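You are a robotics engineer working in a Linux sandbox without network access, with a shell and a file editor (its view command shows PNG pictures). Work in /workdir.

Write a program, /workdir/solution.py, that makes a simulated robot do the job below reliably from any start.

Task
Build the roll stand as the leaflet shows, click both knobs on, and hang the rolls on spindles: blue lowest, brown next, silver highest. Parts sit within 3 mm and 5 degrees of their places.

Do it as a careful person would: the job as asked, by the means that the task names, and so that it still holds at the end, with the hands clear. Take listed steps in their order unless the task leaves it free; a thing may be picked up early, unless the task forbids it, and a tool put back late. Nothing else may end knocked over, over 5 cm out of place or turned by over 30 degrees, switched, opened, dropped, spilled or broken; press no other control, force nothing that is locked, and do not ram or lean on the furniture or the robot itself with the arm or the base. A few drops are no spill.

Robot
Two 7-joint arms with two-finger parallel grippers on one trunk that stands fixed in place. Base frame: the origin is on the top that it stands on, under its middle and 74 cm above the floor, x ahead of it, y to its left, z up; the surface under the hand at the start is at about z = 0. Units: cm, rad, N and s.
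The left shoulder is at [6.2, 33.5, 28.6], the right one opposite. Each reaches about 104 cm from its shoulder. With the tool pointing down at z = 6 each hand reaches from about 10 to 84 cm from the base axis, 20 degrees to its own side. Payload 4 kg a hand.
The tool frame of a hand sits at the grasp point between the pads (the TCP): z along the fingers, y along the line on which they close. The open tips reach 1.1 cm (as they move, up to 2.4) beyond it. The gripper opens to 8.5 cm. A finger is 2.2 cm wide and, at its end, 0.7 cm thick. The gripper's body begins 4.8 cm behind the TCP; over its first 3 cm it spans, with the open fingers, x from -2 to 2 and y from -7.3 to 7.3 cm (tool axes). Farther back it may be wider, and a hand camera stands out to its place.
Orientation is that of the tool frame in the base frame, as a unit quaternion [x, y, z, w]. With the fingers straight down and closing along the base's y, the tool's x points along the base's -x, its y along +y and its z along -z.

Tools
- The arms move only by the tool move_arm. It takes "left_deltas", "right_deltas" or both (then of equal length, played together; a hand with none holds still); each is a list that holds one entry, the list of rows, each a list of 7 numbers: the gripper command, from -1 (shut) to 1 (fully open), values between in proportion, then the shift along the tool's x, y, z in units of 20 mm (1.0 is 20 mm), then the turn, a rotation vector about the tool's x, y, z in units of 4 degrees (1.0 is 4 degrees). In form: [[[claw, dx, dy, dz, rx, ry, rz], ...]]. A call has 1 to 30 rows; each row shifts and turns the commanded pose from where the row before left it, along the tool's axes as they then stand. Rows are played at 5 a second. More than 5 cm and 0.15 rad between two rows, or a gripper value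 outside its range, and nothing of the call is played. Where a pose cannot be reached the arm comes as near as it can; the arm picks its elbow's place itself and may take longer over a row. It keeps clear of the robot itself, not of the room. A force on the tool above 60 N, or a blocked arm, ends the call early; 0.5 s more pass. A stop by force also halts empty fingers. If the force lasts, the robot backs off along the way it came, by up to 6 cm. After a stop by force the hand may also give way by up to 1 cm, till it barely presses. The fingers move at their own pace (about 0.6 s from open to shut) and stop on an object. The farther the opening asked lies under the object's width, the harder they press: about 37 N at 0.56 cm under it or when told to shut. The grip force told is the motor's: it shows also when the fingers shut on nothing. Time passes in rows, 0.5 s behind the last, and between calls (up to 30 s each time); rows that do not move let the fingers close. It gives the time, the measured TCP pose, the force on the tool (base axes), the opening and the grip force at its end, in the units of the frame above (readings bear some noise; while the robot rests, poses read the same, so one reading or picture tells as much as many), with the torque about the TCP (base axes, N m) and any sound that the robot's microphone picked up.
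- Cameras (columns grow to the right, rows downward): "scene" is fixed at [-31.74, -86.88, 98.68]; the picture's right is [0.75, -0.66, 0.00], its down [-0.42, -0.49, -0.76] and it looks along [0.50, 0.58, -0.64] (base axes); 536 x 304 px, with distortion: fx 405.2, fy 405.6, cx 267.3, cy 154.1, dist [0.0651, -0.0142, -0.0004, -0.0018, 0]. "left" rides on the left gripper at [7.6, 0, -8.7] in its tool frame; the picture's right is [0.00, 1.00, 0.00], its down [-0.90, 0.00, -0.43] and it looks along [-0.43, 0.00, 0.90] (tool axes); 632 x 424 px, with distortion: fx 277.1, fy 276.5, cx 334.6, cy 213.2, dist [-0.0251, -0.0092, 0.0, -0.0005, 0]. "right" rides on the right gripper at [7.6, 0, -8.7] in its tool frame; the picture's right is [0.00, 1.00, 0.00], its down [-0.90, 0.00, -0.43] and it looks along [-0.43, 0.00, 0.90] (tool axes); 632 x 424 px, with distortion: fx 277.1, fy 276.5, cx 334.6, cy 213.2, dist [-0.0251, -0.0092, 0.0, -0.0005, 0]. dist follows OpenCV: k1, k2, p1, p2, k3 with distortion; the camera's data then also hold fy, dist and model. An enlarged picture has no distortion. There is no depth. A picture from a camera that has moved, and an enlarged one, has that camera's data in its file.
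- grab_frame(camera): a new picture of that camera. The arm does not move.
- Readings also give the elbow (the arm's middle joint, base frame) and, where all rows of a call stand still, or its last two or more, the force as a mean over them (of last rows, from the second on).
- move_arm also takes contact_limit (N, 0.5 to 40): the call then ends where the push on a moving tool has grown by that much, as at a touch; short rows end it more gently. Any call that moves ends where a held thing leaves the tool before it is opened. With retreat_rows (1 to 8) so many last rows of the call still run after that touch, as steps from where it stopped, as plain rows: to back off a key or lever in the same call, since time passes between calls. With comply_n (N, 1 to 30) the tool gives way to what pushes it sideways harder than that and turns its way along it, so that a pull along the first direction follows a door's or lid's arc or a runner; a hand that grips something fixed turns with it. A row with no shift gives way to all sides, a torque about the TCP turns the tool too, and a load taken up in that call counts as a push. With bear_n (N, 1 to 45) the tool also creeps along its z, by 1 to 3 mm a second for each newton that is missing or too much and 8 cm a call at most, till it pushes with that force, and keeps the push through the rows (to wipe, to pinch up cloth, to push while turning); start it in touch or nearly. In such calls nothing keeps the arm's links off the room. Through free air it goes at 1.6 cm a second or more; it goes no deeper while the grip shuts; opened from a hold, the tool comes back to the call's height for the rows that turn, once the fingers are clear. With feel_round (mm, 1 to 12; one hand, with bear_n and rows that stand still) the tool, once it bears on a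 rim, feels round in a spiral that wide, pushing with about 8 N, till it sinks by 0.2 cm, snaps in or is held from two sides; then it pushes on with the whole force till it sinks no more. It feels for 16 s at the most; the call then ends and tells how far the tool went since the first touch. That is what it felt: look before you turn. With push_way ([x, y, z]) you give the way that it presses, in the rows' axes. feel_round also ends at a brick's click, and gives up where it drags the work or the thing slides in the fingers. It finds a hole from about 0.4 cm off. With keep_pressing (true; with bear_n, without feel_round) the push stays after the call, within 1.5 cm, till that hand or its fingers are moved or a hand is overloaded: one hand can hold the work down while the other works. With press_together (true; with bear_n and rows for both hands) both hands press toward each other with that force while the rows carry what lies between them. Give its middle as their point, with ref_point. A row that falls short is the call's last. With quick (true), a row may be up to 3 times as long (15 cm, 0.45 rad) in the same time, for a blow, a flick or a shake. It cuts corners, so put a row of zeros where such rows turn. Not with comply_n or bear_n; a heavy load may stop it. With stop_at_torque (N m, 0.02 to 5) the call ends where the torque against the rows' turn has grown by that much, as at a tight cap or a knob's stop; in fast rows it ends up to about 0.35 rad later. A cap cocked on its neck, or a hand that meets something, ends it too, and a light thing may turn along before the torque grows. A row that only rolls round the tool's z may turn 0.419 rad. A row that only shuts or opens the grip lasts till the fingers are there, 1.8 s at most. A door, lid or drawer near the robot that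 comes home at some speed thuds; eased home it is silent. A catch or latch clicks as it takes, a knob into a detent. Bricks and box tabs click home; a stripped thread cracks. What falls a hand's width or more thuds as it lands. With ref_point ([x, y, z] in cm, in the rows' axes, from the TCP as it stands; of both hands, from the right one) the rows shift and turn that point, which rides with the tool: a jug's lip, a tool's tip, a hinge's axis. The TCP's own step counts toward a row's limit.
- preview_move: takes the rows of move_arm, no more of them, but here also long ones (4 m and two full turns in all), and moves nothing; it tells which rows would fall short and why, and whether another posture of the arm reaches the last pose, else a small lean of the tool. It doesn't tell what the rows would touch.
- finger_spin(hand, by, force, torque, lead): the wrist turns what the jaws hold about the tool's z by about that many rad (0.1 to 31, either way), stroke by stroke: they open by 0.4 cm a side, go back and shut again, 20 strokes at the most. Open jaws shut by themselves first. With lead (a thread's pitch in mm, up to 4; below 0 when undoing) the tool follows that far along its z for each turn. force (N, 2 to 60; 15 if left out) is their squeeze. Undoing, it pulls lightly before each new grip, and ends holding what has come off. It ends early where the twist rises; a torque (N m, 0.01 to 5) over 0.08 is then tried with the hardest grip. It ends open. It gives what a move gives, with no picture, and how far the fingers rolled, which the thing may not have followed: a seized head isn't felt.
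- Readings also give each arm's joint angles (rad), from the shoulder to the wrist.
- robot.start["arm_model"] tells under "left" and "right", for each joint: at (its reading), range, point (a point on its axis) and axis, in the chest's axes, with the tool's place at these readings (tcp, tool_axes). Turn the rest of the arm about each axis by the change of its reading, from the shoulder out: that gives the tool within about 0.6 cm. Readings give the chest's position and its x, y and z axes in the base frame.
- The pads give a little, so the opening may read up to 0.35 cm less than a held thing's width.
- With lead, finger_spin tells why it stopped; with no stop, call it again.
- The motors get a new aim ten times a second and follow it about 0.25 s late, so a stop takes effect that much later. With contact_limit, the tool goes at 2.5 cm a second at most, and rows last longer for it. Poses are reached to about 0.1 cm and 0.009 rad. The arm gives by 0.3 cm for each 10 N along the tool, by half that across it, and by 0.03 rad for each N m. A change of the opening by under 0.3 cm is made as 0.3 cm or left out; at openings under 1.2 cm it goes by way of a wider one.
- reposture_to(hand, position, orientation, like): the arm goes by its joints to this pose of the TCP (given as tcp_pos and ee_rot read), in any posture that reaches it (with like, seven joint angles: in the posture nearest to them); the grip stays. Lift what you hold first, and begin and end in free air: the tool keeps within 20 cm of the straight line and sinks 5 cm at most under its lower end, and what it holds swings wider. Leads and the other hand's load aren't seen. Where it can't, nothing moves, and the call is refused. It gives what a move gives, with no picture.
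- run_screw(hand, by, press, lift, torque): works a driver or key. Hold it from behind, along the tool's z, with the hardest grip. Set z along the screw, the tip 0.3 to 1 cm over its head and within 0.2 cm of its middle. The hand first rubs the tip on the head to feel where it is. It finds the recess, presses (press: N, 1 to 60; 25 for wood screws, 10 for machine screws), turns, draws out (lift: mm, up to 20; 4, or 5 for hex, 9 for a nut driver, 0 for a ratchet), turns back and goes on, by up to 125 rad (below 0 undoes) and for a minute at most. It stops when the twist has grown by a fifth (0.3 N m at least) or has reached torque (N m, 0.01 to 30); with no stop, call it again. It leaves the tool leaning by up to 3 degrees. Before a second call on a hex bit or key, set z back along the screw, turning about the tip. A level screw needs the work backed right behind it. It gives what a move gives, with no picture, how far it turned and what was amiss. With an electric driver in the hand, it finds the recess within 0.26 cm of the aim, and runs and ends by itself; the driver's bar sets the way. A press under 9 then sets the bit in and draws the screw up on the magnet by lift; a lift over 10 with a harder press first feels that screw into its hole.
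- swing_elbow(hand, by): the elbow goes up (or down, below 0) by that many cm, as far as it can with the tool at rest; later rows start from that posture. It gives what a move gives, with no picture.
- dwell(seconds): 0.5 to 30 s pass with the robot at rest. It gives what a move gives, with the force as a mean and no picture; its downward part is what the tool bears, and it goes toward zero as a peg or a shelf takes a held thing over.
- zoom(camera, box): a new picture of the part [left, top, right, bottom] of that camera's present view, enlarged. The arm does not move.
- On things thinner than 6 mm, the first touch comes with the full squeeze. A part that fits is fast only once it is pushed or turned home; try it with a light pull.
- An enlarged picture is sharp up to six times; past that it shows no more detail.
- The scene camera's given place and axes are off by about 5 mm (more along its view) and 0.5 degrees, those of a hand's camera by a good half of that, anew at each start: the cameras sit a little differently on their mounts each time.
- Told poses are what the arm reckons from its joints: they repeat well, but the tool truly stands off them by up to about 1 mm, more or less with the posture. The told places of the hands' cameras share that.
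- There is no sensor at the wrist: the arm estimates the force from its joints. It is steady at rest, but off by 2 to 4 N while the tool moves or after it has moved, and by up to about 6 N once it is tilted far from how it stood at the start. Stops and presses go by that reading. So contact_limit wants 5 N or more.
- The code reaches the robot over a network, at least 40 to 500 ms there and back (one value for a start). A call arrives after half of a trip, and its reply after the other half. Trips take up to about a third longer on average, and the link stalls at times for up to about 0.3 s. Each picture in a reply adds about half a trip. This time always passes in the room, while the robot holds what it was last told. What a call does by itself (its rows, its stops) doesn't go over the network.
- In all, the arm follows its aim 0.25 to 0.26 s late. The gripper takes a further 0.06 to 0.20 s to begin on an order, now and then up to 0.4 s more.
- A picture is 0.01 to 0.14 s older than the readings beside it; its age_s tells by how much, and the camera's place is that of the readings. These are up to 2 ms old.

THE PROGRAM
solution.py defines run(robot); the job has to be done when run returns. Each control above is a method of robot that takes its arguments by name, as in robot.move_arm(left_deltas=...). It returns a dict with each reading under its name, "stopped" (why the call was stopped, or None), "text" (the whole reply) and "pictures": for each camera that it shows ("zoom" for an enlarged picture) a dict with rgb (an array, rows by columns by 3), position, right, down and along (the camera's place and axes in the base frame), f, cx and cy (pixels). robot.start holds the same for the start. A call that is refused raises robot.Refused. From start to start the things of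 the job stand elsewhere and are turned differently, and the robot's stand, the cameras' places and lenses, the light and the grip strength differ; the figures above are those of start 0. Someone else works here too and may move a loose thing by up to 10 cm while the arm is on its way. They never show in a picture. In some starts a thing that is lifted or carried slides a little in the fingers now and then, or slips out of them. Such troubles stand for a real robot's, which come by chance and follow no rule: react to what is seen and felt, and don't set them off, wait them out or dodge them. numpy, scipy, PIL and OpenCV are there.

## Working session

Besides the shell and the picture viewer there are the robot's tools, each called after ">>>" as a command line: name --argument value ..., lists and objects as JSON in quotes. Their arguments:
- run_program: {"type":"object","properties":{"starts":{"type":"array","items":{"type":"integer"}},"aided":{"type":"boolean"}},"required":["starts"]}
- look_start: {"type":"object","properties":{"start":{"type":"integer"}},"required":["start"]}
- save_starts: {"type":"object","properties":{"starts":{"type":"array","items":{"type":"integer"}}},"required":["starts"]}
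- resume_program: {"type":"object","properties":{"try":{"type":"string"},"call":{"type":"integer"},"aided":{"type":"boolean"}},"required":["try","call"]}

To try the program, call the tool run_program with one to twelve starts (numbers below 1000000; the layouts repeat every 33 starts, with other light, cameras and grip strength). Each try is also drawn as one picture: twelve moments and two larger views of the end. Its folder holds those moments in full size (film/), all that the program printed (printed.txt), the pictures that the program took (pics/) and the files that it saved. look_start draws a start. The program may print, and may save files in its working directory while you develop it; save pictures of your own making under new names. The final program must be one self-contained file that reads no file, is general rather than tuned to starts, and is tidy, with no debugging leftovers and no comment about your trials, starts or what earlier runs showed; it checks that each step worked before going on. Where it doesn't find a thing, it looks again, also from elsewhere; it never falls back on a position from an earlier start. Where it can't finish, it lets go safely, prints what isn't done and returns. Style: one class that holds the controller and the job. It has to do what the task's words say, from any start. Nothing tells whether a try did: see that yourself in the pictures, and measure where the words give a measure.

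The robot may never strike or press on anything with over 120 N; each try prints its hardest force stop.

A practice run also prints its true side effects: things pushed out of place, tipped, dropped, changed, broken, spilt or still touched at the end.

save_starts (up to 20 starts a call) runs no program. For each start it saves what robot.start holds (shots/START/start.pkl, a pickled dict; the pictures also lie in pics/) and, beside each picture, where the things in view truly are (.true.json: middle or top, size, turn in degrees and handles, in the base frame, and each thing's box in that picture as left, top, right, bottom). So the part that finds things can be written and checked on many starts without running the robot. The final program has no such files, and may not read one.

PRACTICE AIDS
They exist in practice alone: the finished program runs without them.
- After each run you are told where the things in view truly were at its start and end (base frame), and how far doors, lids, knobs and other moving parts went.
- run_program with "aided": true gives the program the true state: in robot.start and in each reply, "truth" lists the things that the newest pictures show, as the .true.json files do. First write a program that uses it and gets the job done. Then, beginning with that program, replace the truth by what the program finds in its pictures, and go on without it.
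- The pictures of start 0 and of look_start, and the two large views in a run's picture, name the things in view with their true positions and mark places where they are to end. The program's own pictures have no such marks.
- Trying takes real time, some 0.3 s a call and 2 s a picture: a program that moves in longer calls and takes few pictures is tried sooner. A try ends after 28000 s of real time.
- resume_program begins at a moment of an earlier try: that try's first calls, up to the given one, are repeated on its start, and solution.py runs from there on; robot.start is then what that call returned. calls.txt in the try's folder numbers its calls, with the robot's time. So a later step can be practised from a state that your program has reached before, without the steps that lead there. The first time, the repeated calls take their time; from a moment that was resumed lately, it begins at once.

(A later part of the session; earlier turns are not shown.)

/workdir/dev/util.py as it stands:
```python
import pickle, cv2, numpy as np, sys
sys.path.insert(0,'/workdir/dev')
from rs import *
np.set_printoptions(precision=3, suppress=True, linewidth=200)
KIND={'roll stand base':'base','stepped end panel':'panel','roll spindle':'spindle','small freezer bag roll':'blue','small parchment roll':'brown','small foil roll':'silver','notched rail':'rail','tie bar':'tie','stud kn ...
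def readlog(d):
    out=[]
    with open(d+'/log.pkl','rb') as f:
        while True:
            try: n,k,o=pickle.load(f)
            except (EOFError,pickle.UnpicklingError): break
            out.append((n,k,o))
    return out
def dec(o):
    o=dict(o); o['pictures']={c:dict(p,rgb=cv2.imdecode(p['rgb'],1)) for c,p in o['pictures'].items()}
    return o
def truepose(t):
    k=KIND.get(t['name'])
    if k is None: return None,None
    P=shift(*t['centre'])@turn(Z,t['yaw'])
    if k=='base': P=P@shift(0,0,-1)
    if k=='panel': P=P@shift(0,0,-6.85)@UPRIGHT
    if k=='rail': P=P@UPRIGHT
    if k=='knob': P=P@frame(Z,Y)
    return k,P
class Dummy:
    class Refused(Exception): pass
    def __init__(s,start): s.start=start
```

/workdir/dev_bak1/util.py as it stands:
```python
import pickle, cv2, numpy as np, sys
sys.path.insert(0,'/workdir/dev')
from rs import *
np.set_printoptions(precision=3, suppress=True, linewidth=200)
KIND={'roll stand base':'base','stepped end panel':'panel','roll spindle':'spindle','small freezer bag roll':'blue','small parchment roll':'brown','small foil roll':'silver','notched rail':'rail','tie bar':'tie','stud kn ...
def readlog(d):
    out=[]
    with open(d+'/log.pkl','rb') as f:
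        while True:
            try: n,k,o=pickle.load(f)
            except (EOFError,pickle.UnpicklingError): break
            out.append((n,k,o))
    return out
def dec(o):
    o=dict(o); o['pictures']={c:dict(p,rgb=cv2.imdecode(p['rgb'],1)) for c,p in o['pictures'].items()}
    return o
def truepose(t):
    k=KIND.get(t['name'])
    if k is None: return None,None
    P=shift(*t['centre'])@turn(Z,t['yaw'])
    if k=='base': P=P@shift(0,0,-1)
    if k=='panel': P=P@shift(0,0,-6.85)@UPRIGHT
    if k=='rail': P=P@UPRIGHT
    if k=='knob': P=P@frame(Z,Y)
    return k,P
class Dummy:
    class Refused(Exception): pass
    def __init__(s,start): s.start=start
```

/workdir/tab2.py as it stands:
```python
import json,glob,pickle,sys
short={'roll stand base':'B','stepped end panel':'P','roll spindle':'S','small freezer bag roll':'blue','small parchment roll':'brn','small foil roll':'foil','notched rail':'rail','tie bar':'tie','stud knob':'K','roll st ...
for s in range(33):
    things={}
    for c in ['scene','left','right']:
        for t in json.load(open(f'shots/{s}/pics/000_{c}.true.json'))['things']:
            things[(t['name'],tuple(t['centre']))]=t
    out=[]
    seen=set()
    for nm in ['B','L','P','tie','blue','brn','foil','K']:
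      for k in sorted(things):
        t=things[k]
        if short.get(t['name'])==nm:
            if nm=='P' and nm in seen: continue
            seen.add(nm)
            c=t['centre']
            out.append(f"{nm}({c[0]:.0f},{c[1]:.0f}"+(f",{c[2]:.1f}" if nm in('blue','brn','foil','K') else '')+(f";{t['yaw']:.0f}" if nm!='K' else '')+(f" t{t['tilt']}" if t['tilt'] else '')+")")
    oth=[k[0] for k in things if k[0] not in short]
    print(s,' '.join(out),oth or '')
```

```bash
cd /workdir; cat dev/p5_handle.py dev/p6_job.py; cat dev/h_job.py dev/rec.py build.py
```

```text
    # ------------------------------------------------------------ choosing holds

    @staticmethod
    def approach(tool):
        """The stops for taking something with the tool at this pose."""
        return [tool @ shift(z=-7), tool, shift(z=7) @ tool]

    def delivery(self, kind, tool):
        """The stops for putting a part on the stand with the tool at this pose."""
        axes = self.parts["base"].pose[:3, :3]
        return [shift(*axes @ offset) @ tool for offset in ENTRIES[kind]] + [tool, tool @ shift(z=-7)]

    def choices(self, hand, part, poses, hold, opening, stops_for, joints, limit=30.0):
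        """Ever easier ones of the part's poses for this hold: their cost, the pose and the posture."""
        obstacles = self.obstacles(hand, [part], alone=True)
        tools = [pose @ hold for pose in poses]
        now = self.forward(hand, joints)[0]
        costs = [angle(tool[:3, 2], -Z) / 30 + norm(gap(now, tool)[3:]) / 400 for tool in tools]
        for k in np.argsort(costs):
            if costs[k] >= limit:
                break
            stops = stops_for(tools[k])
            room = self.hand_room([tools[k]] + line(stops, 1.5), opening, obstacles, enough=0.02)
            cost = costs[k] + 4 * max(0.45 - room, 0)
            if room >= 0.02 and cost < limit and (posture := self.posture_for(hand, stops, obstacles)) is not None:
                cost += 0.1 * np.abs(posture - joints).max() + max(abs(posture[6]) - 2.6, 0) + 4 * max(1.1 - posture[3], 0)
                yield cost, poses[k], posture
                limit = min(limit, cost)

    def easiest(self, *arguments):
        return min(self.choices(*arguments), key=lambda choice: choice[0], default=(np.inf, None, None))

    def plan(self, part, goals, hands=HANDS):
        """The best hand and hold for taking the part, and if there are goals for bringing it to one of them; or None."""
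        best, least = None, 30.0
        for hand in sorted(hands, key=lambda side: norm(self.arms[side].points[0, :3] - part.pose[:3, 3])):
            for cost, hold, opening in holds(part.kind):
                if cost >= least:
                    break
                taking, pose, posture = self.easiest(hand, part, twins(part.kind, part.pose), hold, opening,
                                                     self.approach, self.joints[hand], least - cost)
                setting, goal = 0.0, None
                if goals and pose is not None:
                    setting, goal, _ = self.easiest(hand, part, goals, hold, part.shape.width + RELEASE,
                                                    partial(self.delivery, part.kind), posture, least - cost - taking)
                if cost + taking + setting < least:
                    least = cost + taking + setting
                    best = Record(cost=least, part=part, hand=hand, hold=hold, opening=opening, pose=pose, goal=goal)
            least -= 0.5
        return best

    # ------------------------------------------------------------ taking and letting go

    def clasp(self, hand, part):
        """Closes the fingers on the part, on a roll by stages and only so far that it holds; tells whether it does."""
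        width = part.shape.width
        if part.kind not in SEATS:
            self.fingers(hand, 0)
            return abs(self.width[hand] + 0.05 - width) < 0.25
        for under in np.arange(0.2, 0.7, 0.07):
            self.fingers(hand, width + 0.3)
            self.fingers(hand, width - under)
            self.play(hand, [self.tool[hand]])
            print(f"  ({under:.2f} {self.width[hand]} {self.reply[hand + '_grasp_force']})", end="")  # DEV
            if self.reply[hand + "_grasp_force"] > GENTLE:
                return self.width[hand] < width + 0.25
        return False

    def pick(self, plan):
        hand, part = plan.hand, plan.part
        part.pose = plan.pose
        print(part.kind, hand, round(plan.cost, 2), self.reply["t"])  # DEV
        self.fingers(hand, plan.opening)
        self.go(hand, self.approach(part.pose @ plan.hold), [part])
        view = self.look(hand)
        body = self.body([part], (0.3, 0.3, 0.15, 0.5, 0.5, 1.0))
        self.snap(body, [view])
        self.fit([body], [view])
        level = part.pose[2, 3] - KNOB_HEIGHT / 2
        if part.kind == "knob" and level < BASE_TOP + 0.5:
            eye = view.pose[:3, 3] - part.pose[:3, 3]
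            part.pose = shift(*eye * (round(level) - level) / eye[2]) @ part.pose
        score, seen = self.match(part, [view])
        print(" pick", part.name, hand, body.went, round(score, 2), round(seen))  # DEV
        part.lost = True
        if score < 0.6 * SURE[part.kind]:
            raise Trouble(f"the {part.name} is not where it was")
        back, grasp, lifted = self.approach(part.pose @ plan.hold)
        self.move(hand, back, grasp @ shift(z=-5))
        if self.play(hand, line([self.tool[hand], grasp], 0.5), contact_limit=10):
            raise Trouble(f"the {hand} hand met something on its way to the {part.name}")
        if not self.clasp(hand, part):
            raise Trouble(f"the {hand} hand has no proper hold on the {part.name} ({self.width[hand]})")
        off = gap(np.eye(4), inverse(self.tool[hand]) @ grasp) * [1, 0, 1, 0, 1, 0]
        part.grip = part.taken = motion(off) @ inverse(plan.hold)
        part.lost, self.holds[hand] = False, [part]
        self.move(hand, shift(z=2) @ self.tool[hand], step=0.7)
        self.move(hand, lifted, step=2.0)
        self.sight(hand)

    def sight(self, hand, bodies=()):
        """Measures how the load sits in the hand, and in the same picture where the other bodies are."""
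        view, parts = self.look(hand), self.holds[hand]
        for part in parts:
            part.pose = self.tool[hand] @ part.taken
        load = self.body(parts, IN_HAND, self.tool[hand])
        for body in [load, *bodies]:
            self.snap(body, [view])
        self.fit([load, *bodies], [view])
        for part in parts:
            part.grip = inverse(self.tool[hand]) @ part.pose
        score, seen = self.match(part, [view])
        print("  hand", load.went[[0, 1, 2, 4, 5]], round(score, 2), round(seen), *[b.went for b in bodies], *[round(self.match(b.parts[0], [view])[0], 2) for b in bodies])  # DEV
        return view

    def release(self, hand):
        """Lets go, and draws the hand back."""
        self.fingers(hand, self.unload(hand)[0].shape.width + RELEASE)
        away = self.tool[hand] @ shift(z=-7)
        self.play(hand, line([self.tool[hand], away @ shift(z=4.5)], 1.0))
        self.move(hand, away)

    def holder(self, part):
        return next((hand for hand in HANDS if any(part is held for held in self.holds[hand])), None)

    # ------------------------------------------------------------ building the stand

    def stand(self):
        """The base with all that is in its place, as one body."""
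        base = self.parts["base"]
        return self.body([base] + [part for part in self.parts.values() if part.placed], (0.25, 0.25, 0.15, 0.15, 0.15, 0.6))

    def spare(self, kind):
        """The parts of a kind that are not in their places yet."""
        return [part for part in self.parts.values() if part.kind == kind and not part.placed]

    def goals(self, kind, place):
        return twins(kind, self.parts["base"].pose @ place)

    def best_plan(self, kind, goals, hands=HANDS):
        plans = [plan for part in self.spare(kind) if (plan := self.plan(part, goals, hands))]
        return min(plans, key=lambda plan: plan.cost, default=None)

    def take(self, kind, goals):
        """A part of this kind in one of the hands: the one that is there already, else the easiest to take."""
        for part in self.spare(kind):
            if self.holder(part):
                return part
        plan = self.best_plan(kind, goals)
        if plan is None:
            raise Trouble(f"no hand can take the {kind}")
        self.pick(plan)
        return plan.part

    def face_stand(self):
        """The base is alike both ways round; chooses the way in which the arms can best do the rest."""
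        base, parts, costs = self.parts["base"], self.parts, {}
        first = base.pose
        for turned in (0, 180):
            self.parts = {name: Record(**vars(part)) for name, part in parts.items()}
            self.parts["base"].pose, costs[turned] = first @ turn(Z, turned), 0.0
            for kind, places in PLACES.items():
                for part, place in zip(self.spare(kind), places):
                    goals, hands = self.goals(kind, place), ["right"] if kind == "spindle" else HANDS
                    plan = self.plan(part, goals, hands)
                    costs[turned] += plan.cost if plan else 20.0
                    part.pose = goals[0]
        print("facing", costs)  # DEV
        self.parts, base.pose = parts, first @ turn(Z, min(costs, key=costs.get))

    def aim(self, hand, part, place, offset):
        """Brings the part to this offset from its place on the stand; gives the tool's pose for the place itself."""
        for _ in range(3):
            self.sight(hand, [self.stand()])
            base = self.parts["base"].pose
            above = base @ shift(*offset) @ place @ inverse(part.grip)
            off = gap(self.tool[hand], above)
            self.home_in(hand, above)
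            if norm(off[:3]) < 0.3 and norm(off[3:]) < 1.0:
                break
        return base @ place @ inverse(part.grip)

    def lower(self, hand, target, force, beyond=0.4):
        """Goes down until the load meets something; gives how far above the target that is."""
        self.play(hand, line([self.tool[hand], shift(z=-beyond) @ target], 0.25), contact_limit=force)
        return self.tool[hand][2, 3] - target[2, 3]

    def press(self, hand, force, **options):
        """Bears straight down with this force for a moment."""
        self.play(hand, [self.tool[hand]] * 3, bear_n=force, push_way=(-self.tool[hand][2, :3]).tolist(), **options)

    def misfit(self, part, place):
        """How far, at most, any point of the part lies from where it belongs."""
        goal = self.parts["base"].pose @ place
        points = part.shape.points if part.shape.solids[0].span else np.outer(part.shape.points[:, 0], X)
        return norm(moved(part.pose, points) - moved(goal, points)).max()

    def confirm(self, hand, parts, places):
        """Looks whether the parts that were let go sit in their places."""
        view = self.look(hand)
        bodies = [self.stand()] + [self.body([part], (0.15, 0.15, 0.3, 0.5, 0.5, 0.5)) for part in parts]
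        for body in bodies:
            self.snap(body, [view])
        self.fit(bodies, [view])
        for part, place in zip(parts, places):
            score, off = self.match(part, [view])[0], self.misfit(part, place)
            print("  confirm", part.name, round(score, 2), round(off, 2), gap(place, inverse(self.parts["base"].pose) @ part.pose))  # DEV
        for part, place in zip(parts, places):
            part.pose, part.placed = self.parts["base"].pose @ place, True

    def fit_on(self, kind, place):
        """Puts a part of the stand in its place."""
        part = self.take(kind, self.goals(kind, place))
        hand, delivery = self.holder(part), partial(self.delivery, kind)
        goal = self.easiest(hand, part, self.goals(kind, place), inverse(part.grip), part.shape.width + RELEASE, delivery, self.joints[hand])[1]
        if goal is None:
            raise Trouble(f"the {part.name} cannot be put in as it is held")
        place = inverse(self.parts["base"].pose) @ goal
        self.go(hand, delivery(goal @ inverse(part.grip)))
        target = self.aim(hand, part, place, ENTRIES[kind][-1])
        if kind == "knob":
            self.click_on(hand, part, target)
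        else:
            height = self.lower(hand, target, 8)
            print("  lower", round(height, 2), self.reply[hand + "_force"], bool(self.reply["stopped"]))  # DEV
            if height > 0.5:
                self.press(hand, 12, feel_round=3)
                print("  feel", gap(target, self.tool[hand]))  # DEV
            self.sight(hand, [self.stand()])
            print("  misfit", round(self.misfit(part, place), 2))  # DEV
            self.release(hand)
        self.confirm(hand, [part], [place])

    def click_on(self, hand, knob, target):
        """Feels for the stud with the knob's bore, and pushes the knob down until it snaps."""
        across = frame(np.cross(target[:3, 1], Z), target[:3, 1])[:3, :2]
        self.heard = ""
        for offset in PECKS:
            trial = shift(*across @ offset) @ target
            self.home_in(hand, shift(z=1.6) @ trial)
            height = self.lower(hand, trial, 6, 0.0)
            print(f"  ({offset} {height:.2f})", end="")  # DEV
            if height < 0.6:
                break
        else:
            raise Trouble("the knob does not find its stud")
        seated = shift(z=-height) @ self.tool[hand]
        self.lower(hand, seated, 30, 1.2)
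        print("  push", gap(seated, self.tool[hand])[2], self.reply[hand + "_force"], self.heard)  # DEV
        top = moved(seated @ knob.grip, KNOB_HEIGHT / 2 * X)
        self.release(hand)
        if "snap" not in self.heard:
            away = self.tool[hand]
            pressing = shift(*top - moved(away, tip_depth(0) * Z)) @ away
            self.fingers(hand, 0)
            self.move(hand, shift(z=2) @ pressing)
            self.lower(hand, pressing, 38, 1.3)
            print("  press", gap(pressing, self.tool[hand])[2], self.reply[hand + "_force"], self.heard)  # DEV
            self.play(hand, line([self.tool[hand], shift(z=2) @ pressing, away], 1.5))
            self.fingers(hand, knob.shape.width + RELEASE)

    # ------------------------------------------------------------ hanging the rolls

    def carrying_way(self, hand, spindle, place, start, joints, obstacles):
        """The spindle's pose in its place, and tool poses that lead there from the start with it kept level; or None."""
        hold, delivery = inverse(spindle.grip), partial(self.delivery, "spindle")
        load = moved(spindle.grip, np.vstack([SHAPES[kind].points[::12] for kind in ("spindle", "brown")]))
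        goals = self.goals("spindle", place)
        choices = [choice for half in (goals[:len(goals) // 2], goals[len(goals) // 2:])
                   for choice in self.choices(hand, spindle, half, hold, spindle.shape.width + RELEASE, delivery, joints)]
        for _, goal, _ in sorted(choices, key=lambda choice: choice[0]):
            stops = delivery(goal @ hold)
            for way in level_ways(start, stops[0] @ spindle.grip):
                way = [pose @ hold for pose in way]
                if self.hand_room(way, spindle.shape.width, obstacles, load, 1.0) >= 1.0 and self.passable(hand, joints, way + stops[1:], obstacles):
                    return goal, way + stops[1:]
        return None

    def meeting(self, roll, spindle, place):
        """A posture and the further stops for each hand, which bring the spindle into the roll high above the stand."""
        hand, other = self.holder(spindle), self.holder(roll)
        side = 1 if other == "left" else -1
        obstacles = {each: self.obstacles(each, alone=True) for each in HANDS}
        for spin, yaw, y, x in itertools.product((0, 20, -20, 40, -40), (0, 20, -20), (16, 6, 26), (34, 42, 28)):
            pose = shift(x, side * y, 24) @ turn(Z, 90 * side + yaw)
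            tool, holding = pose @ inverse(spindle.grip), pose @ turn(X, spin) @ inverse(roll.grip)
            stops = [pose @ shift(x=-(ROLL_END + SPINDLE_END + 6)) @ inverse(spindle.grip), tool]
            leaving = [holding, holding @ shift(z=-7)]
            posture = self.posture_for(other, leaving, obstacles[other])
            if posture is None or apart(carried(tool, hand_balls(spindle.shape.width)), carried(holding, hand_balls(roll.shape.width))) < 2:
                continue
            for joints in self.postures(hand, stops[0])[:3]:
                if self.passable(hand, joints, stops, obstacles[hand]):
                    threaded = self.follow(hand, joints, line(stops, 3.0))[-1]
                    found = self.carrying_way(hand, spindle, place, pose, threaded, obstacles[hand])
                    if found and apart(self.arm_balls(hand, threaded), self.arm_balls(other, posture)) > 3:
                        return {other: (posture, leaving[1:]), hand: (joints, found[1])}
        raise Trouble(f"the hands cannot bring a spindle and the {roll.name} roll together")

    def thread(self, roll, spindle, place):
        """Pushes the spindle through the roll until both ends stand out alike, and leaves the roll hanging on it."""
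        hand, other = self.holder(spindle), self.holder(roll)
        ways = self.meeting(roll, spindle, place)
        self.make_way(other, [ways[other][0]])
        for each in (other, hand):
            self.travel(each, *ways[each], alone=True)
            self.sight(each)
        centred = frame(roll.pose[:3, 0], spindle.pose[:3, 1], roll.pose[:3, 3])
        self.home_in(hand, centred @ shift(x=-(ROLL_END + SPINDLE_END + 1)) @ inverse(spindle.grip))
        stopped = self.play(hand, line([self.tool[hand], centred @ inverse(spindle.grip)], 1.0), contact_limit=6)
        print("  thread", gap(centred, spindle.pose), self.reply[hand + "_force"], stopped)  # DEV
        if stopped:
            raise Trouble("the spindle does not go into the roll")
        view = self.sight(other)
        body = self.body([spindle], (0.3, 0.3, 0.3, 0.1, 0.1, 0.1))
        self.snap(body, [view])
        self.fit([body], [view])
        print("  head", gap(roll.pose, spindle.pose), np.round(self.match(spindle, [view]), 2))  # DEV
        off = (spindle.pose[:3, 3] - roll.pose[:3, 3]) @ roll.pose[:3, 0]
        self.move(other, shift(*roll.pose[:3, 0] * off - SAG * Z) @ self.tool[other], step=0.3)
        self.release(other)
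        self.holds[hand] = [spindle, roll]
        spindle.taken = spindle.grip
        roll.grip = roll.taken = inverse(self.tool[hand]) @ shift(z=-SAG) @ self.tool[hand] @ spindle.grip
        self.look(other)  # DEV
        self.sight(hand)

    def take_pair(self, kind, place):
        """The roll in one hand and a spindle in the other."""
        roll, plans = self.parts[kind], []
        held = next((spindle for spindle in self.spare("spindle") if self.holder(spindle)), None)
        if held and self.holder(roll):
            return roll, held
        for hand in HANDS:
            if all(part.kind == "spindle" for part in self.holds[hand]) and all(part is roll for part in self.holds[OTHER[hand]]):
                pair = [self.best_plan("spindle", self.goals("spindle", place), [hand])] if held is None else []
                pair += [] if self.holder(roll) else [self.best_plan(kind, [], [OTHER[hand]])]
                plans += [pair] * all(pair)
        if not plans:
            raise Trouble(f"the hands cannot take the {kind} roll and a spindle")
        for plan in min(plans, key=lambda pair: sum(plan.cost for plan in pair) + 1.5 * (pair[0].hand == "left") * (pair[0].part is not roll)):
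            self.pick(plan)
        return self.take_pair(kind, place)

    def hang(self, kind, place):
        """Puts a spindle through a roll, and lays it in its notches."""
        roll, spindle = self.take_pair(kind, place)
        hand, base = self.holder(spindle), self.parts["base"]
        if self.holder(roll) != hand:
            self.thread(roll, spindle, place)
        found = self.carrying_way(hand, spindle, place, spindle.pose, self.joints[hand], self.obstacles(hand, alone=True))
        if found is None:
            raise Trouble(f"no level way for the {kind} roll")
        goal, stops = found
        print("  hang", np.round(angle(stops[-1][:3, 2], -Z)), self.reply["t"])  # DEV
        self.make_way(hand, self.follow(hand, self.joints[hand], line(stops, 3.0))[::-4])
        self.move(hand, *stops[1:-3], step=2.5)
        place = inverse(base.pose) @ goal
        for offset in ENTRIES["spindle"][1:]:
            target = self.aim(hand, spindle, place, offset)
        height = self.lower(hand, target, 6)
        print("  lower", round(height, 2), self.reply[hand + "_force"], bool(self.reply["stopped"]))  # DEV
        self.sight(hand, [self.stand()])
        self.release(hand)
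        self.confirm(hand, [spindle, roll], [place, shift(z=-SAG) @ place])
def run(robot):
    robot = Rec(robot); first = 0
    if RESUME:
        j, first = restore(robot, RESUME)
    else:
        j = RollStand(robot); j.survey(); t = time.time(); j.face_stand()
        print('survey', j.reply['t'], round(time.time() - t, 1), *[gap(np.eye(4), m) for m in j.mount.values()])
    steps = [(roll if kind == 'spindle' else kind, place) for kind, places in PLACES.items() for place, roll in zip(places, SEATS)]
    for k, (kind, place) in list(enumerate(steps))[first:]:
        dump(j, robot, k)
        (j.hang if kind in SEATS else j.fit_on)(kind, place)
    print(round(time.time() - robot.t0), round(robot.sim))
RESUME = '012_start71/ck_125.pkl'
import pickle, time, traceback
np.set_printoptions(precision=2, suppress=True, linewidth=200)
class Rec:
    def __init__(s, r):
        s._r = r; s.start = r.start; s.Refused = r.Refused; s.f = open('log.pkl', 'wb'); s.t0 = time.time(); s.sim = 0; s.n = 0
        s.put('start', {}, r.start)
    def put(s, n, k, o):
        if isinstance(o, dict):
            o = dict(o); o['pictures'] = {c: {a: (cv2.imencode('.png', b)[1] if a == 'rgb' else b) for a, b in p.items()} for c, p in o.get('pictures', {}).items()}
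        pickle.dump((n, k, o), s.f); s.f.flush()
    def __getattr__(s, n):
        def f(**k):
            t = time.time()
            try:
                o = getattr(s._r, n)(**k)
            except s.Refused as e:
                s.put(n, k, str(e)); raise
            s.sim += time.time() - t; s.n += 1
            s.put(n, k, o)
            return o
        return f
def dump(j, robot, k):
    pickle.dump((k, {a: b for a, b in vars(j).items() if a != 'robot'}), open(f'ck_{robot.n}.pkl', 'wb'))
def restore(robot, path):
    k, d = pickle.load(open('/workdir/runs/' + path, 'rb')); j = RollStand.__new__(RollStand); vars(j).update(d); j.robot = robot
    for p in j.parts.values(): p.shape = SHAPES[p.kind]
    vars(j).setdefault("heard", ""); robot.n = int(path.split('_')[-1][:-4])
    return j, k
import sys,glob
src=''.join(open(f).read() for f in sorted(glob.glob('/workdir/dev/p[0-9]_*.py')))
open('/workdir/dev/rs.py','w').write(src)
if len(sys.argv)>1:
    src+='\n\n'+open('/workdir/dev/rec.py').read()+'\n'+open(sys.argv[1]).read()
open('/workdir/solution.py','w').write(src)
```

```bash
cd /workdir; sed -n 244,256p dev/p1_shapes.py; cat dev/h_exp1.py; ls runs; ls runs/014_start71; cat runs/014_start71/printed.txt; cat dev/t_blind.py
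```

```text
        for a in np.radians(90 * k + (np.linspace(0, 90, 5) if radius else np.zeros(1))):
            ring.append(np.multiply(signs, [x - radius, y - radius]) + radius * np.array([np.cos(a), np.sin(a)]) + at)
    return ring


def circle(radius, at):
    return [np.add(at, [radius * np.cos(a), radius * np.sin(a)]) for a in np.radians(np.arange(0, 360, 20))]


def mirrored(half):
    return [(-x, y) for x, y in half[::-1]] + list(half)


def run(robot):
    robot = Rec(robot); j, k = restore(robot, '012_start71/ck_125.pkl')
    kind, place = 'knob', PLACES['knob'][0]
    part = j.take(kind, j.goals(kind, place)); hand = j.holder(part); delivery = partial(j.delivery, kind)
    goal = j.easiest(hand, part, j.goals(kind, place), inverse(part.grip), 2.9, delivery, j.joints[hand])[1]
    place = inverse(j.parts['base'].pose) @ goal
    j.go(hand, delivery(goal @ inverse(part.grip)))
    target = j.aim(hand, part, place, (0, 0, 1.8))
    for dx, dy in [(0, 0), (.12, 0), (-.12, 0), (.24, 0), (-.24, 0), (0, .15), (0, -.15), (0, .27), (0, -.27), (.36, 0), (-.36, 0)]:
        t = target @ shift(dx, dy)
        j.move(hand, shift(z=1.6) @ t)
        h = j.lower(hand, shift(z=.55) @ t, 5, 0)
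        print(gap(target, j.tool[hand])[:3], bool(j.reply['stopped']), end=' | ')
        j.move(hand, shift(z=1.2) @ j.tool[hand])
    print(); j.sight(hand)
    j.move(hand, shift(z=1.6) @ target @ shift(.33, .15)); print('h', j.lower(hand, target @ shift(.33, .15), 5, 0)); t = j.reply['t']
    j.press(hand, 9, feel_round=4); print('feel', gap(target, j.tool[hand]), j.reply['stopped'], j.reply.get('heard'), j.reply['t'] - t)
    j.sight(hand)
    j.unload(hand); j.fingers(hand, 2.9); j.play(hand, line([j.tool[hand], shift(z=3) @ target], 1)); j.look(hand)
    j.fingers(hand, 0)
    top = target @ shift(z=-(tip_depth(0) - (1.847 - 1.05)))
    j.play(hand, line([j.tool[hand], shift(z=-1.2) @ top], .25), contact_limit=34)
    print('press', gap(top, j.tool[hand]), j.reply[hand + '_force'], j.reply['stopped'], j.reply.get('heard'))
    j.play(hand, line([j.tool[hand], shift(z=6) @ top], 1.5)); part.pose = j.parts['base'].pose @ place; part.placed = True
    for name in ('silver', 'brown', 'blue'):
        part = j.parts[name]; plan = j.plan(part, [], ['left']); part.pose = plan.pose; hand = 'left'
        j.fingers(hand, plan.opening); j.go(hand, j.approach(part.pose @ plan.hold), [part])
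        view = j.look(hand); body = j.body([part], (0.3, 0.3, 0.15, 0.5, 0.5, 1.0)); j.snap(body, [view]); j.fit([body], [view])
        back, grasp, lifted = j.approach(part.pose @ plan.hold)
        j.move(hand, back, grasp @ shift(z=-5)); j.play(hand, line([j.tool[hand], grasp], 0.5), contact_limit=10)
        print(name, grasp[:3, 3], end=' ')
        for under in (-.1, 0, .1, .2, .3):
            j.fingers(hand, part.shape.width + .6); j.fingers(hand, part.shape.width - under); j.play(hand, [j.tool[hand]] * 2)
            print((under, j.width[hand], j.reply[hand + '_grasp_force'], j.reply.get('heard', '')), end=' ')
        part.grip = part.taken = inverse(plan.hold); j.holds[hand] = [part]
        f0 = robot.dwell(seconds=1)[hand + '_mean force']
        j.move(hand, shift(z=2) @ grasp, step=.7); j.move(hand, lifted, step=2); print(); j.sight(hand)
        r = robot.dwell(seconds=5); print(f0, r[hand + '_mean force'], r[hand + '_grip_width'], r[hand + '_grasp_force']); j.sight(hand)
        j.move(hand, grasp, step=1); j.release(hand)
002_start1
004_start4
005_start5
006_start5
007_start5
008_start17
009_start33
009_start37
009_start50
010_start45
010_start47
010_start48
010_start60
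011_start38
011_start66
012_start68
012_start71
013_start71
014_start71
calls.txt
ck_125.pkl
ck_153.pkl
ck_178.pkl
film
film.png
log.pkl
pics
printed.txt
solution.py
knob left 1.07 238.5
 pick knob 2 left [ 0.23 -0.05 -0.07 -0.21  0.04 -0.01] 0.46 13
  hand [-0.13  0.04  0.37 -1.45  0.  ] 0.31 6
  hand [-0.12  0.04  0.36 -1.19  0.  ] 0.38 6 [ 0.12  0.09  0.05 -0.05 -0.16  0.03] 0.27
  hand [-0.11  0.05  0.34 -1.05  0.  ] 0.37 6 [-0.01 -0.07 -0.06 -0.06  0.03 -0.09] 0.34
  ([0. 0.] 0.20)  push 0.1772641639828798 [-3.6, 1.4, 20.5] snap
  confirm knob 2 0.45 0.35 [ 0.33 -0.08  0.08  0.1  -0.24  0.46]
knob left 1.01 288.2
 pick knob 1 left [ 0.15  0.01 -0.05 -0.25  0.02 -0.01] 0.46 13
  hand [-0.14  0.05  0.37 -1.67  0.  ] 0.31 6
  hand [-0.13  0.05  0.38 -1.67  0.  ] 0.36 6 [-0.08 -0.07  0.07  0.01  0.19 -0.08] 0.47
  hand [-0.1   0.06  0.33 -1.6   0.  ] 0.37 6 [ 0.   -0.07 -0.02 -0.08  0.06 -0.06] 0.55
  ([0. 0.] 0.18)  push 0.22741137370689302 [-3.7, 0.2, 20.8] snap
  confirm knob 1 0.44 0.06 [ 0.01 -0.05  0.03  0.19  0.11  0.2 ]
spindle right 4.23 328.3
 pick spindle 1 right [ 0.17 -0.05 -0.02  0.    0.12 -0.1 ] 0.43 35
  hand [ 0.07  0.05 -0.08 -0.2  -0.27] 0.38 27
silver left 1.48 360.6
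 pick silver left [-0.13  0.16  0.01 -0.    0.37  0.27] 0.42 47
  (0.20 3.48 4.3)Traceback (most recent call last):
  File "<frozen runpy>", line 203, in _run_module_as_main
  File "<frozen runpy>", line 88, in _run_code
  File "solution.py", line 1634, in run
    (j.hang if kind in SEATS else j.fit_on)(kind, place)
    ~~~~~~~~~~~~~~~~~~~~~~~~~~~~~~~~~~~~~~~^^^^^^^^^^^^^
  File "solution.py", line 1574, in hang
    roll, spindle = self.take_pair(kind, place)
                    ~~~~~~~~~~~~~~^^^^^^^^^^^^^
  File "solution.py", line 1569, in take_pair
    self.pick(plan)
    ~~~~~~~~~^^^^^^
  File "solution.py", line 1324, in pick
    self.move(hand, shift(z=2) @ self.tool[hand], step=0.7)
    ~~~~~~~~~^^^^^^^^^^^^^^^^^^^^^^^^^^^^^^^^^^^^^^^^^^^^^^
  File "solution.py", line 799, in move
    stopped = self.play(hand, line([self.tool[hand], *stops], step))
  File "solution.py", line 792, in play
    stopped = self.carry_on(self.robot.move_arm(**{hand + "_deltas": [rows]}, **options))
  File "solution.py", line 774, in carry_on
    raise Trouble(f"the {load[0].name} slipped out of the {hand} hand")
<run_path>.Trouble: the silver slipped out of the left hand
"""Kinematic dry run of the whole job on the true layouts, without pictures."""
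from util import *
import json, glob, time, io, contextlib, traceback
from multiprocessing import Pool
class Fake:
    class Refused(Exception): pass
    def __init__(s,start): s.start=start; s.t=0; s.rep=0; s.least=(9,'')
    def bind(s,j): s.j=j; s.q={h:j.joints[h].copy() for h in HANDS}; s.w={h:8.5 for h in HANDS}
    def reply(s,stopped=None):
        o={'stopped':stopped,'t':round(s.t),'text':'chest axes'+' '*70}
        for h in HANDS:
            P=s.j.forward(h,s.q[h])[0]; o[h+'_joint angles']=s.q[h].tolist(); o[h+'_tcp_pos']=P[:3,3].tolist(); o[h+'_ee_rot']=Rotation.from_matrix(P[:3,:3]).as_quat().tolist(); o[h+'_grip_width']=s.w[h]; o[h+'_force']=[0,0,0]
        return o
    def move_arm(s,**k):
        for h in HANDS:
            if h+'_deltas' in k:
                P=s.j.forward(h,s.q[h])[0]; rows=k[h+'_deltas'][0]; assert len(rows)<=30
                for r in rows:
                    st=np.array(r[1:])*[2,2,2,4,4,4]; assert norm(st[:3])<=5 and norm(st[3:])<=8.59,(st,)
                    P=P@motion(st); q=s.j.settle(h,s.q[h],P); a=s.j.arms[h]
                    if q is None or np.any(q<a.low-.06) or np.any(q>a.high+.03): return s.reply('joint limit')
                    s.q[h]=q; s.t+=.2
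                w=(rows[-1][0]+1)*4.25
                if w<.01:
                    near=min(s.j.parts.values(),key=lambda p:distance(p.shape,moved(inverse(p.pose),moved(P,np.array([[0,0,1.3]]))))[0]-(.7 if p.kind in SEATS else 0)*1)
                    w=s.w[h] if s.j.holds[h] else near.shape.width
                s.w[h]=w; s.t+=.7
        return s.reply()
    def reposture_to(s,hand,like,**k):
        s.t+=np.abs(s.q[hand]-like).max()/.35; s.rep+=1; s.q[hand]=np.array(like); return s.reply()
    def dwell(s,**k): return s.reply()
class Blind(RollStand):
    def look(s,h): return None
    def snap(s,*a,**k): pass
    def fit(s,*a,**k): pass
    def match(s,*a,**k): return 1.0,100
    def lower(s,hand,target,force,beyond=0): s.play(hand,line([s.tool[hand],target],.25)); return 0.0
def truth(n):
    things=[]
    for f in glob.glob(f'/workdir/shots/{n}/pics/*.true.json'):
        for t in json.load(open(f))['things']:
            if not any(t['name']==u['name'] and t['centre']==u['centre'] for u in things): things.append(t)
    return things
def setup(n):
    start=pickle.load(open(f'/workdir/shots/{n}/start.pkl','rb')); r=Fake(start); j=Blind(r); r.bind(j); count={}
    for t in truth(n):
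        k,P=truepose(t)
        if 'draining' in t['name']:
            k='left tray' if t['size'][2]>3 else 'right tray'; P=shift(*t['centre'][:2],0)@turn(Z,t['yaw']+90)
        if k is None: continue
        if k in SEATS and 0<t['tilt']<8 and t['foot_top_z'][1]-t['foot_top_z'][0]>t['size'][1]+.3:
            rise=np.degrees(np.arcsin((t['foot_top_z'][1]-t['foot_top_z'][0]-t['size'][1])/20)); tray=[u for u in truth(n) if 'draining' in u['name'] and u['size'][2]>3]
            toward=P[:3,0]@(np.array(tray[0]['centre'])-P[:3,3]) if tray else 1
            P=P@turn(Y,-rise*np.sign(toward))
        if k=='knob' and t['tilt']==90: P=shift(*t['centre'])@turn(Z,t['yaw'])
        if k=='knob' and t['tilt']==180: P=P@turn(Z,180)
        count[k]=count.get(k,0)+1; name=f'{k} {count[k]}' if k in('panel','knob','spindle') else k
        j.parts[name]=j.new_part(k,P,name)
    for k,c,at in (('knob',1,(18,-20)),('knob',2,(12,-10)),('silver',1,None)):
        if count.get(k,0)<c:
            name=f'{k} {c}' if at else k; j.parts[name]=j.new_part(k,shift(*at,1.05)@ON_END if at else shift(13,9,1.75)@turn(Z,60),name)
    for k,y in (('left tray',1),('right tray',-1)):
        if k not in j.parts: j.parts[k]=j.new_part(k,(j.parts['brown'].pose@shift(0,-3.3,-3.9) if y>0 else j.parts['tie'].pose@shift(0,-7.6,-2.3))@turn(Z,90))
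    left,right=(j.parts[name].pose[:3,3] for name in('left tray','right tray')); leaflet=unit(np.array([-26.5,0,19.3]))
    j.limits=[(Z,0.0),(-X,-right[0]-38),(-Y,-max((left[1]+right[1])/2+56,left[1]+21)),(leaflet,leaflet[0]*(right[0]+15))]
    return r,j
def one(n):
    out=io.StringIO(); t=time.time(); r=Fake(None)
    with contextlib.redirect_stdout(out):
        try:
            r,j=setup(n); j.face_stand()
            for kind,places in PLACES.items():
                for place,roll in zip(places,SEATS): j.hang(roll,place) if kind=='spindle' else j.fit_on(kind,place)
            res='OK'
        except Trouble as e: res='TROUBLE '+str(e); print(traceback.format_exc(),{h:(j.tool[h][:3,3],j.joints[h]) for h in HANDS})
        except Exception: res=traceback.format_exc()[-700:]
    L=out.getvalue().splitlines(); open(f'/tmp/blind_{n}.txt','w').write(out.getvalue())
    brief=' '.join(l.split()[0][:2]+l.split()[1][0].upper()+str(round(float(l.split()[2]),1)) for l in L if l.split()[0] in SHAPES)
    return f"{n} {res} t={r.t:.0f} rep={r.rep} cpu={time.time()-t:.0f} | {brief} | {[int(float(l.split()[1])) for l in L if l.startswith('  hang')]}"
if __name__=='__main__':
    ns=[int(a) for a in sys.argv[1:]] or range(33)
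    with Pool(2) as p:
        for s in p.imap(one,ns): print(s,flush=True)
```

```bash
cd /workdir; python3 tab2.py; cat shots/5/pics/*scene*.true.json | head -c 5000
```

```text
0 B(32,3;-151) L(61,11;-91) P(42,36;-90) tie(44,-32;-90) blue(30,36,3.8;-90) brn(37,36,3.9;-90) foil(16,23,2.5;-171 t4) K(17,-36,1.1) 
1 B(27,19;-92) L(63,23;-91) P(41,52;-99) tie(44,-13;-90) blue(28,54,3.8;-99) brn(36,53,3.9;-99) foil(13,51,2.3;111 t6) K(12,-11,1.1) K(21,-6,2.1) 
2 B(30,14;62) L(63,10;-90) P(43,49;-92) tie(44,-22;-90) blue(31,49,3.8;-92) brn(38,49,3.9;-92) foil(14,47,2.4;-171 t4) K(9,-6,1.1) K(23,-18,2.1) 
3 B(32,-3;83) L(58,-4;-91) P(37,35;-87) tie(39,-37;-90) blue(25,34,3.8;-87) brn(32,34,3.9;-87) foil(11,22,2.5;-175 t4) K(4,-45,1.1) 
4 B(34,-12;91) L(62,-10;-90) P(38,21;-98) tie(42,-43;-91) blue(31,7,3.0;174) brn(33,22,3.9;-98) foil(8,18,2.4;151 t4) K(12,-27,1.1) K(13,-39,1.1) 
5 B(37,14;-96) L(62,12;-90) P(44,45;-90) tie(44,-22;-90) blue(32,45,3.8;-90) brn(39,45,3.9;-90) foil(17,50,1.7;-89) K(15,-20,1.1) K(16,-7,1.1) 
6 B(29,22;-6) L(63,21;-90) P(44,57;-90) tie(44,-12;-90) blue(32,48,3.7;-88 t6) brn(39,57,3.9;-90) foil(15,47,1.7;101) K(7,-17,1.1) K(15,-14,1.1) 
7 B(25,-4;-91) L(57,-7;-90) P(38,32;-86) tie(38,-35;-91) blue(25,31,3.8;-86) brn(32,32,3.9;-86) foil(8,19,2.3;-28 t4) K(18,-41,2.1) 
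8 B(30,-1;-88) L(58,1;-89) P(39,32;-88) tie(39,-37;-90) blue(26,32,3.8;-88) brn(34,32,3.9;-88) foil(11,21,2.4;-12 t4) 
9 B(32,-10;173) L(63,-6;-90) P(38,23;-86) tie(44,-42;-90) blue(26,22,3.8;-86) brn(33,23,3.9;-86) foil(10,21,2.4;18 t4) K(14,-38,1.1) K(25,-28,2.1) 
10 B(34,11;-96) L(62,12;-90) P(42,44;-98) tie(42,-25;-93) blue(30,46,3.8;-98) brn(37,45,3.9;-98) foil(14,49,2.4;16 t4) K(15,-11,1.1) K(22,-28,2.1) 
11 B(33,11;-1) L(63,9;-90) P(41,48;-93) tie(44,-22;-90) blue(29,49,3.8;-93) brn(36,49,3.9;-93) foil(17,37,2.7;-71) K(8,-16,1.1) K(10,-8,1.1) 
12 B(29,11;98) L(63,12;-89) P(40,52;-71) tie(44,-22;-90) blue(28,48,3.8;-71) brn(35,50,3.9;-71) foil(7,48,1.8;-72 t84) K(5,-20,1.1) K(11,-9,1.1) 
13 B(34,6;178) L(62,6;-90) P(41,39;-94) tie(44,-27;-89) blue(29,40,3.8;-94) brn(36,39,3.9;-94) foil(22,40,3.5;-94) K(17,-12,1.1) K(22,-35,2.1) 
14 B(37,20;-6) L(62,22;-90) P(41,53;-99) tie(44,-12;-90) blue(29,55,3.8;-99) brn(36,54,3.9;-99) foil(12,54,2.3;-63 t5) K(19,-18,1.0 t90) K(23,-11,2.1) 
15 B(38,10;-92) L(62,13;-91) P(40,42;-89) tie(43,-26;-91) blue(16,55,3.0;16 t121) brn(35,42,3.9;-89) foil(20,29,3.0;83 t6) K(14,-16,1.1) K(21,-23,2.1) 
16 B(31,21;-12) L(62,22;-90) P(38,57;-88) tie(43,-11;-92) blue(25,56,3.8;-88) brn(32,56,3.9;-88) foil(11,50,2.4;60 t6) K(10,-14,1.1) K(24,-1,2.1) 
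17 B(36,22;-89) L(62,22;-90) P(44,55;-90) tie(44,-11;-89) blue(32,55,3.8;-90) brn(39,55,3.9;-90) foil(14,50,1.7;115) K(10,2,1.1) K(17,1,1.1 t180) 
18 B(35,7;-84) L(62,6;-90) P(44,40;-90) tie(44,-28;-91) blue(32,49,3.6;-93 t6) brn(39,40,3.9;-90) foil(16,27,1.7;96) K(13,-28,1.1) K(18,-21,1.1) 
19 B(37,2;-78) L(63,5;-89) P(44,35;-90) tie(44,-32;-90) blue(32,35,3.8;-90) brn(39,35,3.9;-90) foil(19,42,1.7;-90) K(17,-21,1.1) K(22,-36,2.1) 
20 B(29,12;-161) L(63,5;-89) P(44,45;-90) tie(44,-22;-90) blue(32,45,3.8;-90) brn(39,45,3.9;-90) foil(16,38,1.7;-93) K(19,-7,1.1) 
21 B(33,21;24) L(62,22;-90) P(44,55;-87) tie(44,-12;-90) blue(31,54,3.8;-87) brn(38,54,3.9;-87) foil(14,51,1.7;-83) K(12,-11,1.1) K(24,-2,2.1) 
22 B(28,20;-15) L(62,22;-90) P(42,53;-87) tie(44,-12;-90) blue(30,52,3.8;-87) brn(37,53,3.9;-87) foil(17,54,2.6;152 t5) K(17,3,1.1) K(18,-7,1.1) 
23 B(27,-2;-4) L(63,-3;-90) P(41,36;-80) tie(44,-32;-90) blue(29,33,3.8;-80) brn(36,35,3.9;-80) foil(17,12,1.7;10 t120) K(18,-20,1.1) K(21,-27,2.1) 
24 B(36,-6;4) L(62,2;-90) P(42,35;-85) tie(43,-36;-89) blue(30,34,3.8;-85) brn(37,35,3.9;-85) foil(15,21,2.4;4 t4) K(16,-34,1.1) K(22,-22,2.1) 
25 B(30,-11;168) L(62,-8;-90) P(42,28;-87) tie(44,-42;-90) blue(30,27,3.8;-87) brn(37,28,3.9;-87) foil(16,16,2.5;152 t5) K(16,-36,1.1) K(22,-41,2.1) 
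26 B(28,23;-178) L(62,22;-90) P(41,60;-82) tie(44,-12;-90) blue(29,59,3.8;-82) brn(36,60,3.9;-82) foil(12,48,2.3;-130 t4) K(12,1,1.1) K(19,3,1.0 t90) 
27 B(33,-8;-2) L(62,-8;-90) P(44,25;-90) tie(43,-43;-91) blue(32,25,3.8;-90) brn(39,25,3.9;-90) K(15,-32,1.1) K(17,-40,1.1) 
28 B(30,23;-102) L(63,22;-89) P(44,55;-90) tie(43,-10;-87) blue(32,55,3.8;-90) brn(39,55,3.9;-90) foil(14,52,1.7;-98) K(6,-11,1.1) K(22,5,1.0 t90) 
29 B(30,13;84) L(61,17;-89) P(42,45;-92) tie(44,-22;-90) blue(29,46,3.8;-92) brn(37,46,3.9;-92) foil(22,46,3.5;-92) K(9,-23,1.1) K(15,-11,1.1) 
30 B(34,10;-18) L(62,14;-90) P(39,46;-95) tie(43,-25;-89) blue(26,46,3.8;-95) brn(33,46,3.9;-95) foil(8,44,2.3;9 t3) K(5,-23,1.1) K(22,-10,2.1) 
31 B(30,10;3) L(63,11;-91) P(43,44;-83) tie(44,-22;-90) blue(30,42,3.8;-83) brn(38,43,3.9;-83) foil(15,44,2.4;171 t4) K(11,-16,1.1) K(17,-10,1.1) 
32 B(35,-11;-175) L(62,-8;-90) P(40,28;-77) tie(44,-44;-89) blue(28,25,3.8;-77) brn(35,27,3.9;-77) foil(15,17,2.4;-119 t6) K(17,-35,1.1) K(22,-47,2.1) 
{"time_s": 0.0, "things": [{"name": "roll stand base", "centre": [36.6, 13.7, 1.0], "size": [27.0, 22.0, 2.0], "yaw": -96.0, "tilt": 0, "foot_top_z": [0.0, 2.0], "box": [224, 102, 309, 182]}, {"name": "stepped end panel", "centre": [44.5, 45.0, 8.9], "size": [21.0, 1.2, 15.7], "yaw": -90.0, "tilt": 0, "foot_top_z": [1.0, 16.7], "box": [202, 64, 242, 98]}, {"name": "stepped end panel", "centre": [49.2, 45.0, 8.9], "size": [21.0, 1.2, 15.7], "yaw": -90.0, "tilt": 0, "foot_top_z": [1.0, 16.7], "box": [210, 56, 249, 91]}, {"name": "roll spindle", "centre": [28.7, -22.0, 2.6], "size": [29.0, 1.6, 1.6], "yaw": -90.0, "tilt": 10, "foot_top_z": [1.7, 3.5], "box": [296, 187, 364, 242]}, {"name": "small freezer bag roll", "centre": [32.0, 45.0, 3.8], "size": [20.0, 4.1, 4.1], "yaw": -90.0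, "tilt": 0, "foot_top_z": [1.8, 5.9], "box": [179, 82, 222, 119]}, {"name": "roll spindle", "centre": [33.5, -22.0, 2.6], "size": [29.0, 1.6, 1.6], "yaw": -90.0, "tilt": 10, "foot_top_z": [1.7, 3.5], "box": [304, 177, 371, 231]}, {"name": "small parchment roll", "centre": [39.3, 45.0, 3.9], "size": [20.0, 4.3, 4.3], "yaw": -90.0, "tilt": 0, "foot_top_z": [1.8, 6.1], "box": [191, 70, 234, 106]}, {"name": "roll spindle", "centre": [38.3, -22.0, 2.6], "size": [29.0, 1.6, 1.6], "yaw": -90.0, "tilt": 10, "foot_top_z": [1.7, 3.5], "box": [311, 168, 378, 220]}, {"name": "small foil roll", "centre": [16.8, 50.5, 1.7], "size": [20.0, 3.5, 3.5], "yaw": -89.0, "tilt": 0, "foot_top_z": [0.0, 3.5], "box": [145, 103, 186, 138]}, {"name": "notched rail", "centre": [48.8, -22.0, 2.5], "size": [26.6, 1.0, 3.0], "yaw": -90.0, "tilt": 0, "foot_top_z": [1.0, 4.0], "box": [330, 149, 393, 196]}, {"name": "tie bar", "centre": [43.6, -22.0, 2.3], "size": [26.6, 2.8, 1.0], "yaw": -90.0, "tilt": 0, "foot_top_z": [1.8, 2.8], "box": [321, 159, 385, 208]}, {"name": "stud knob", "centre": [15.1, -19.8, 1.1], "size": [2.1, 2.1, 2.1], "yaw": -119.0, "tilt": 0, "foot_top_z": [0.0, 2.1], "box": [297, 237, 303, 243]}, {"name": "stud knob", "centre": [15.5, -6.9, 1.1], "size": [2.1, 2.1, 2.1], "yaw": 91.0, "tilt": 0, "foot_top_z": [0.0, 2.1], "box": [270, 212, 275, 218]}, {"name": "grey draining board", "centre": [36.0, -22.0, 1.2], "size": [30.0, 30.0, 2.4], "yaw": -90.0, "tilt": 0, "foot_top_z": [0.0, 2.4], "box": [282, 147, 397, 260]}, {"name": "grey draining board", "centre": [36.0, 45.0, 1.8], "size": [30.0, 30.0, 3.5], "yaw": -90.0, "tilt": 0, "foot_top_z": [0.0, 3.5], "box": [157, 56, 259, 145]}, {"name": "roll stand leaflet", "centre": [62.5, 11.5, 13.3], "size": [42.0, 19.3, 26.5], "yaw": -90.0,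 "tilt": 0, "foot_top_z": [0.0, 26.5], "box": [258, 19, 373, 147]}]}
```

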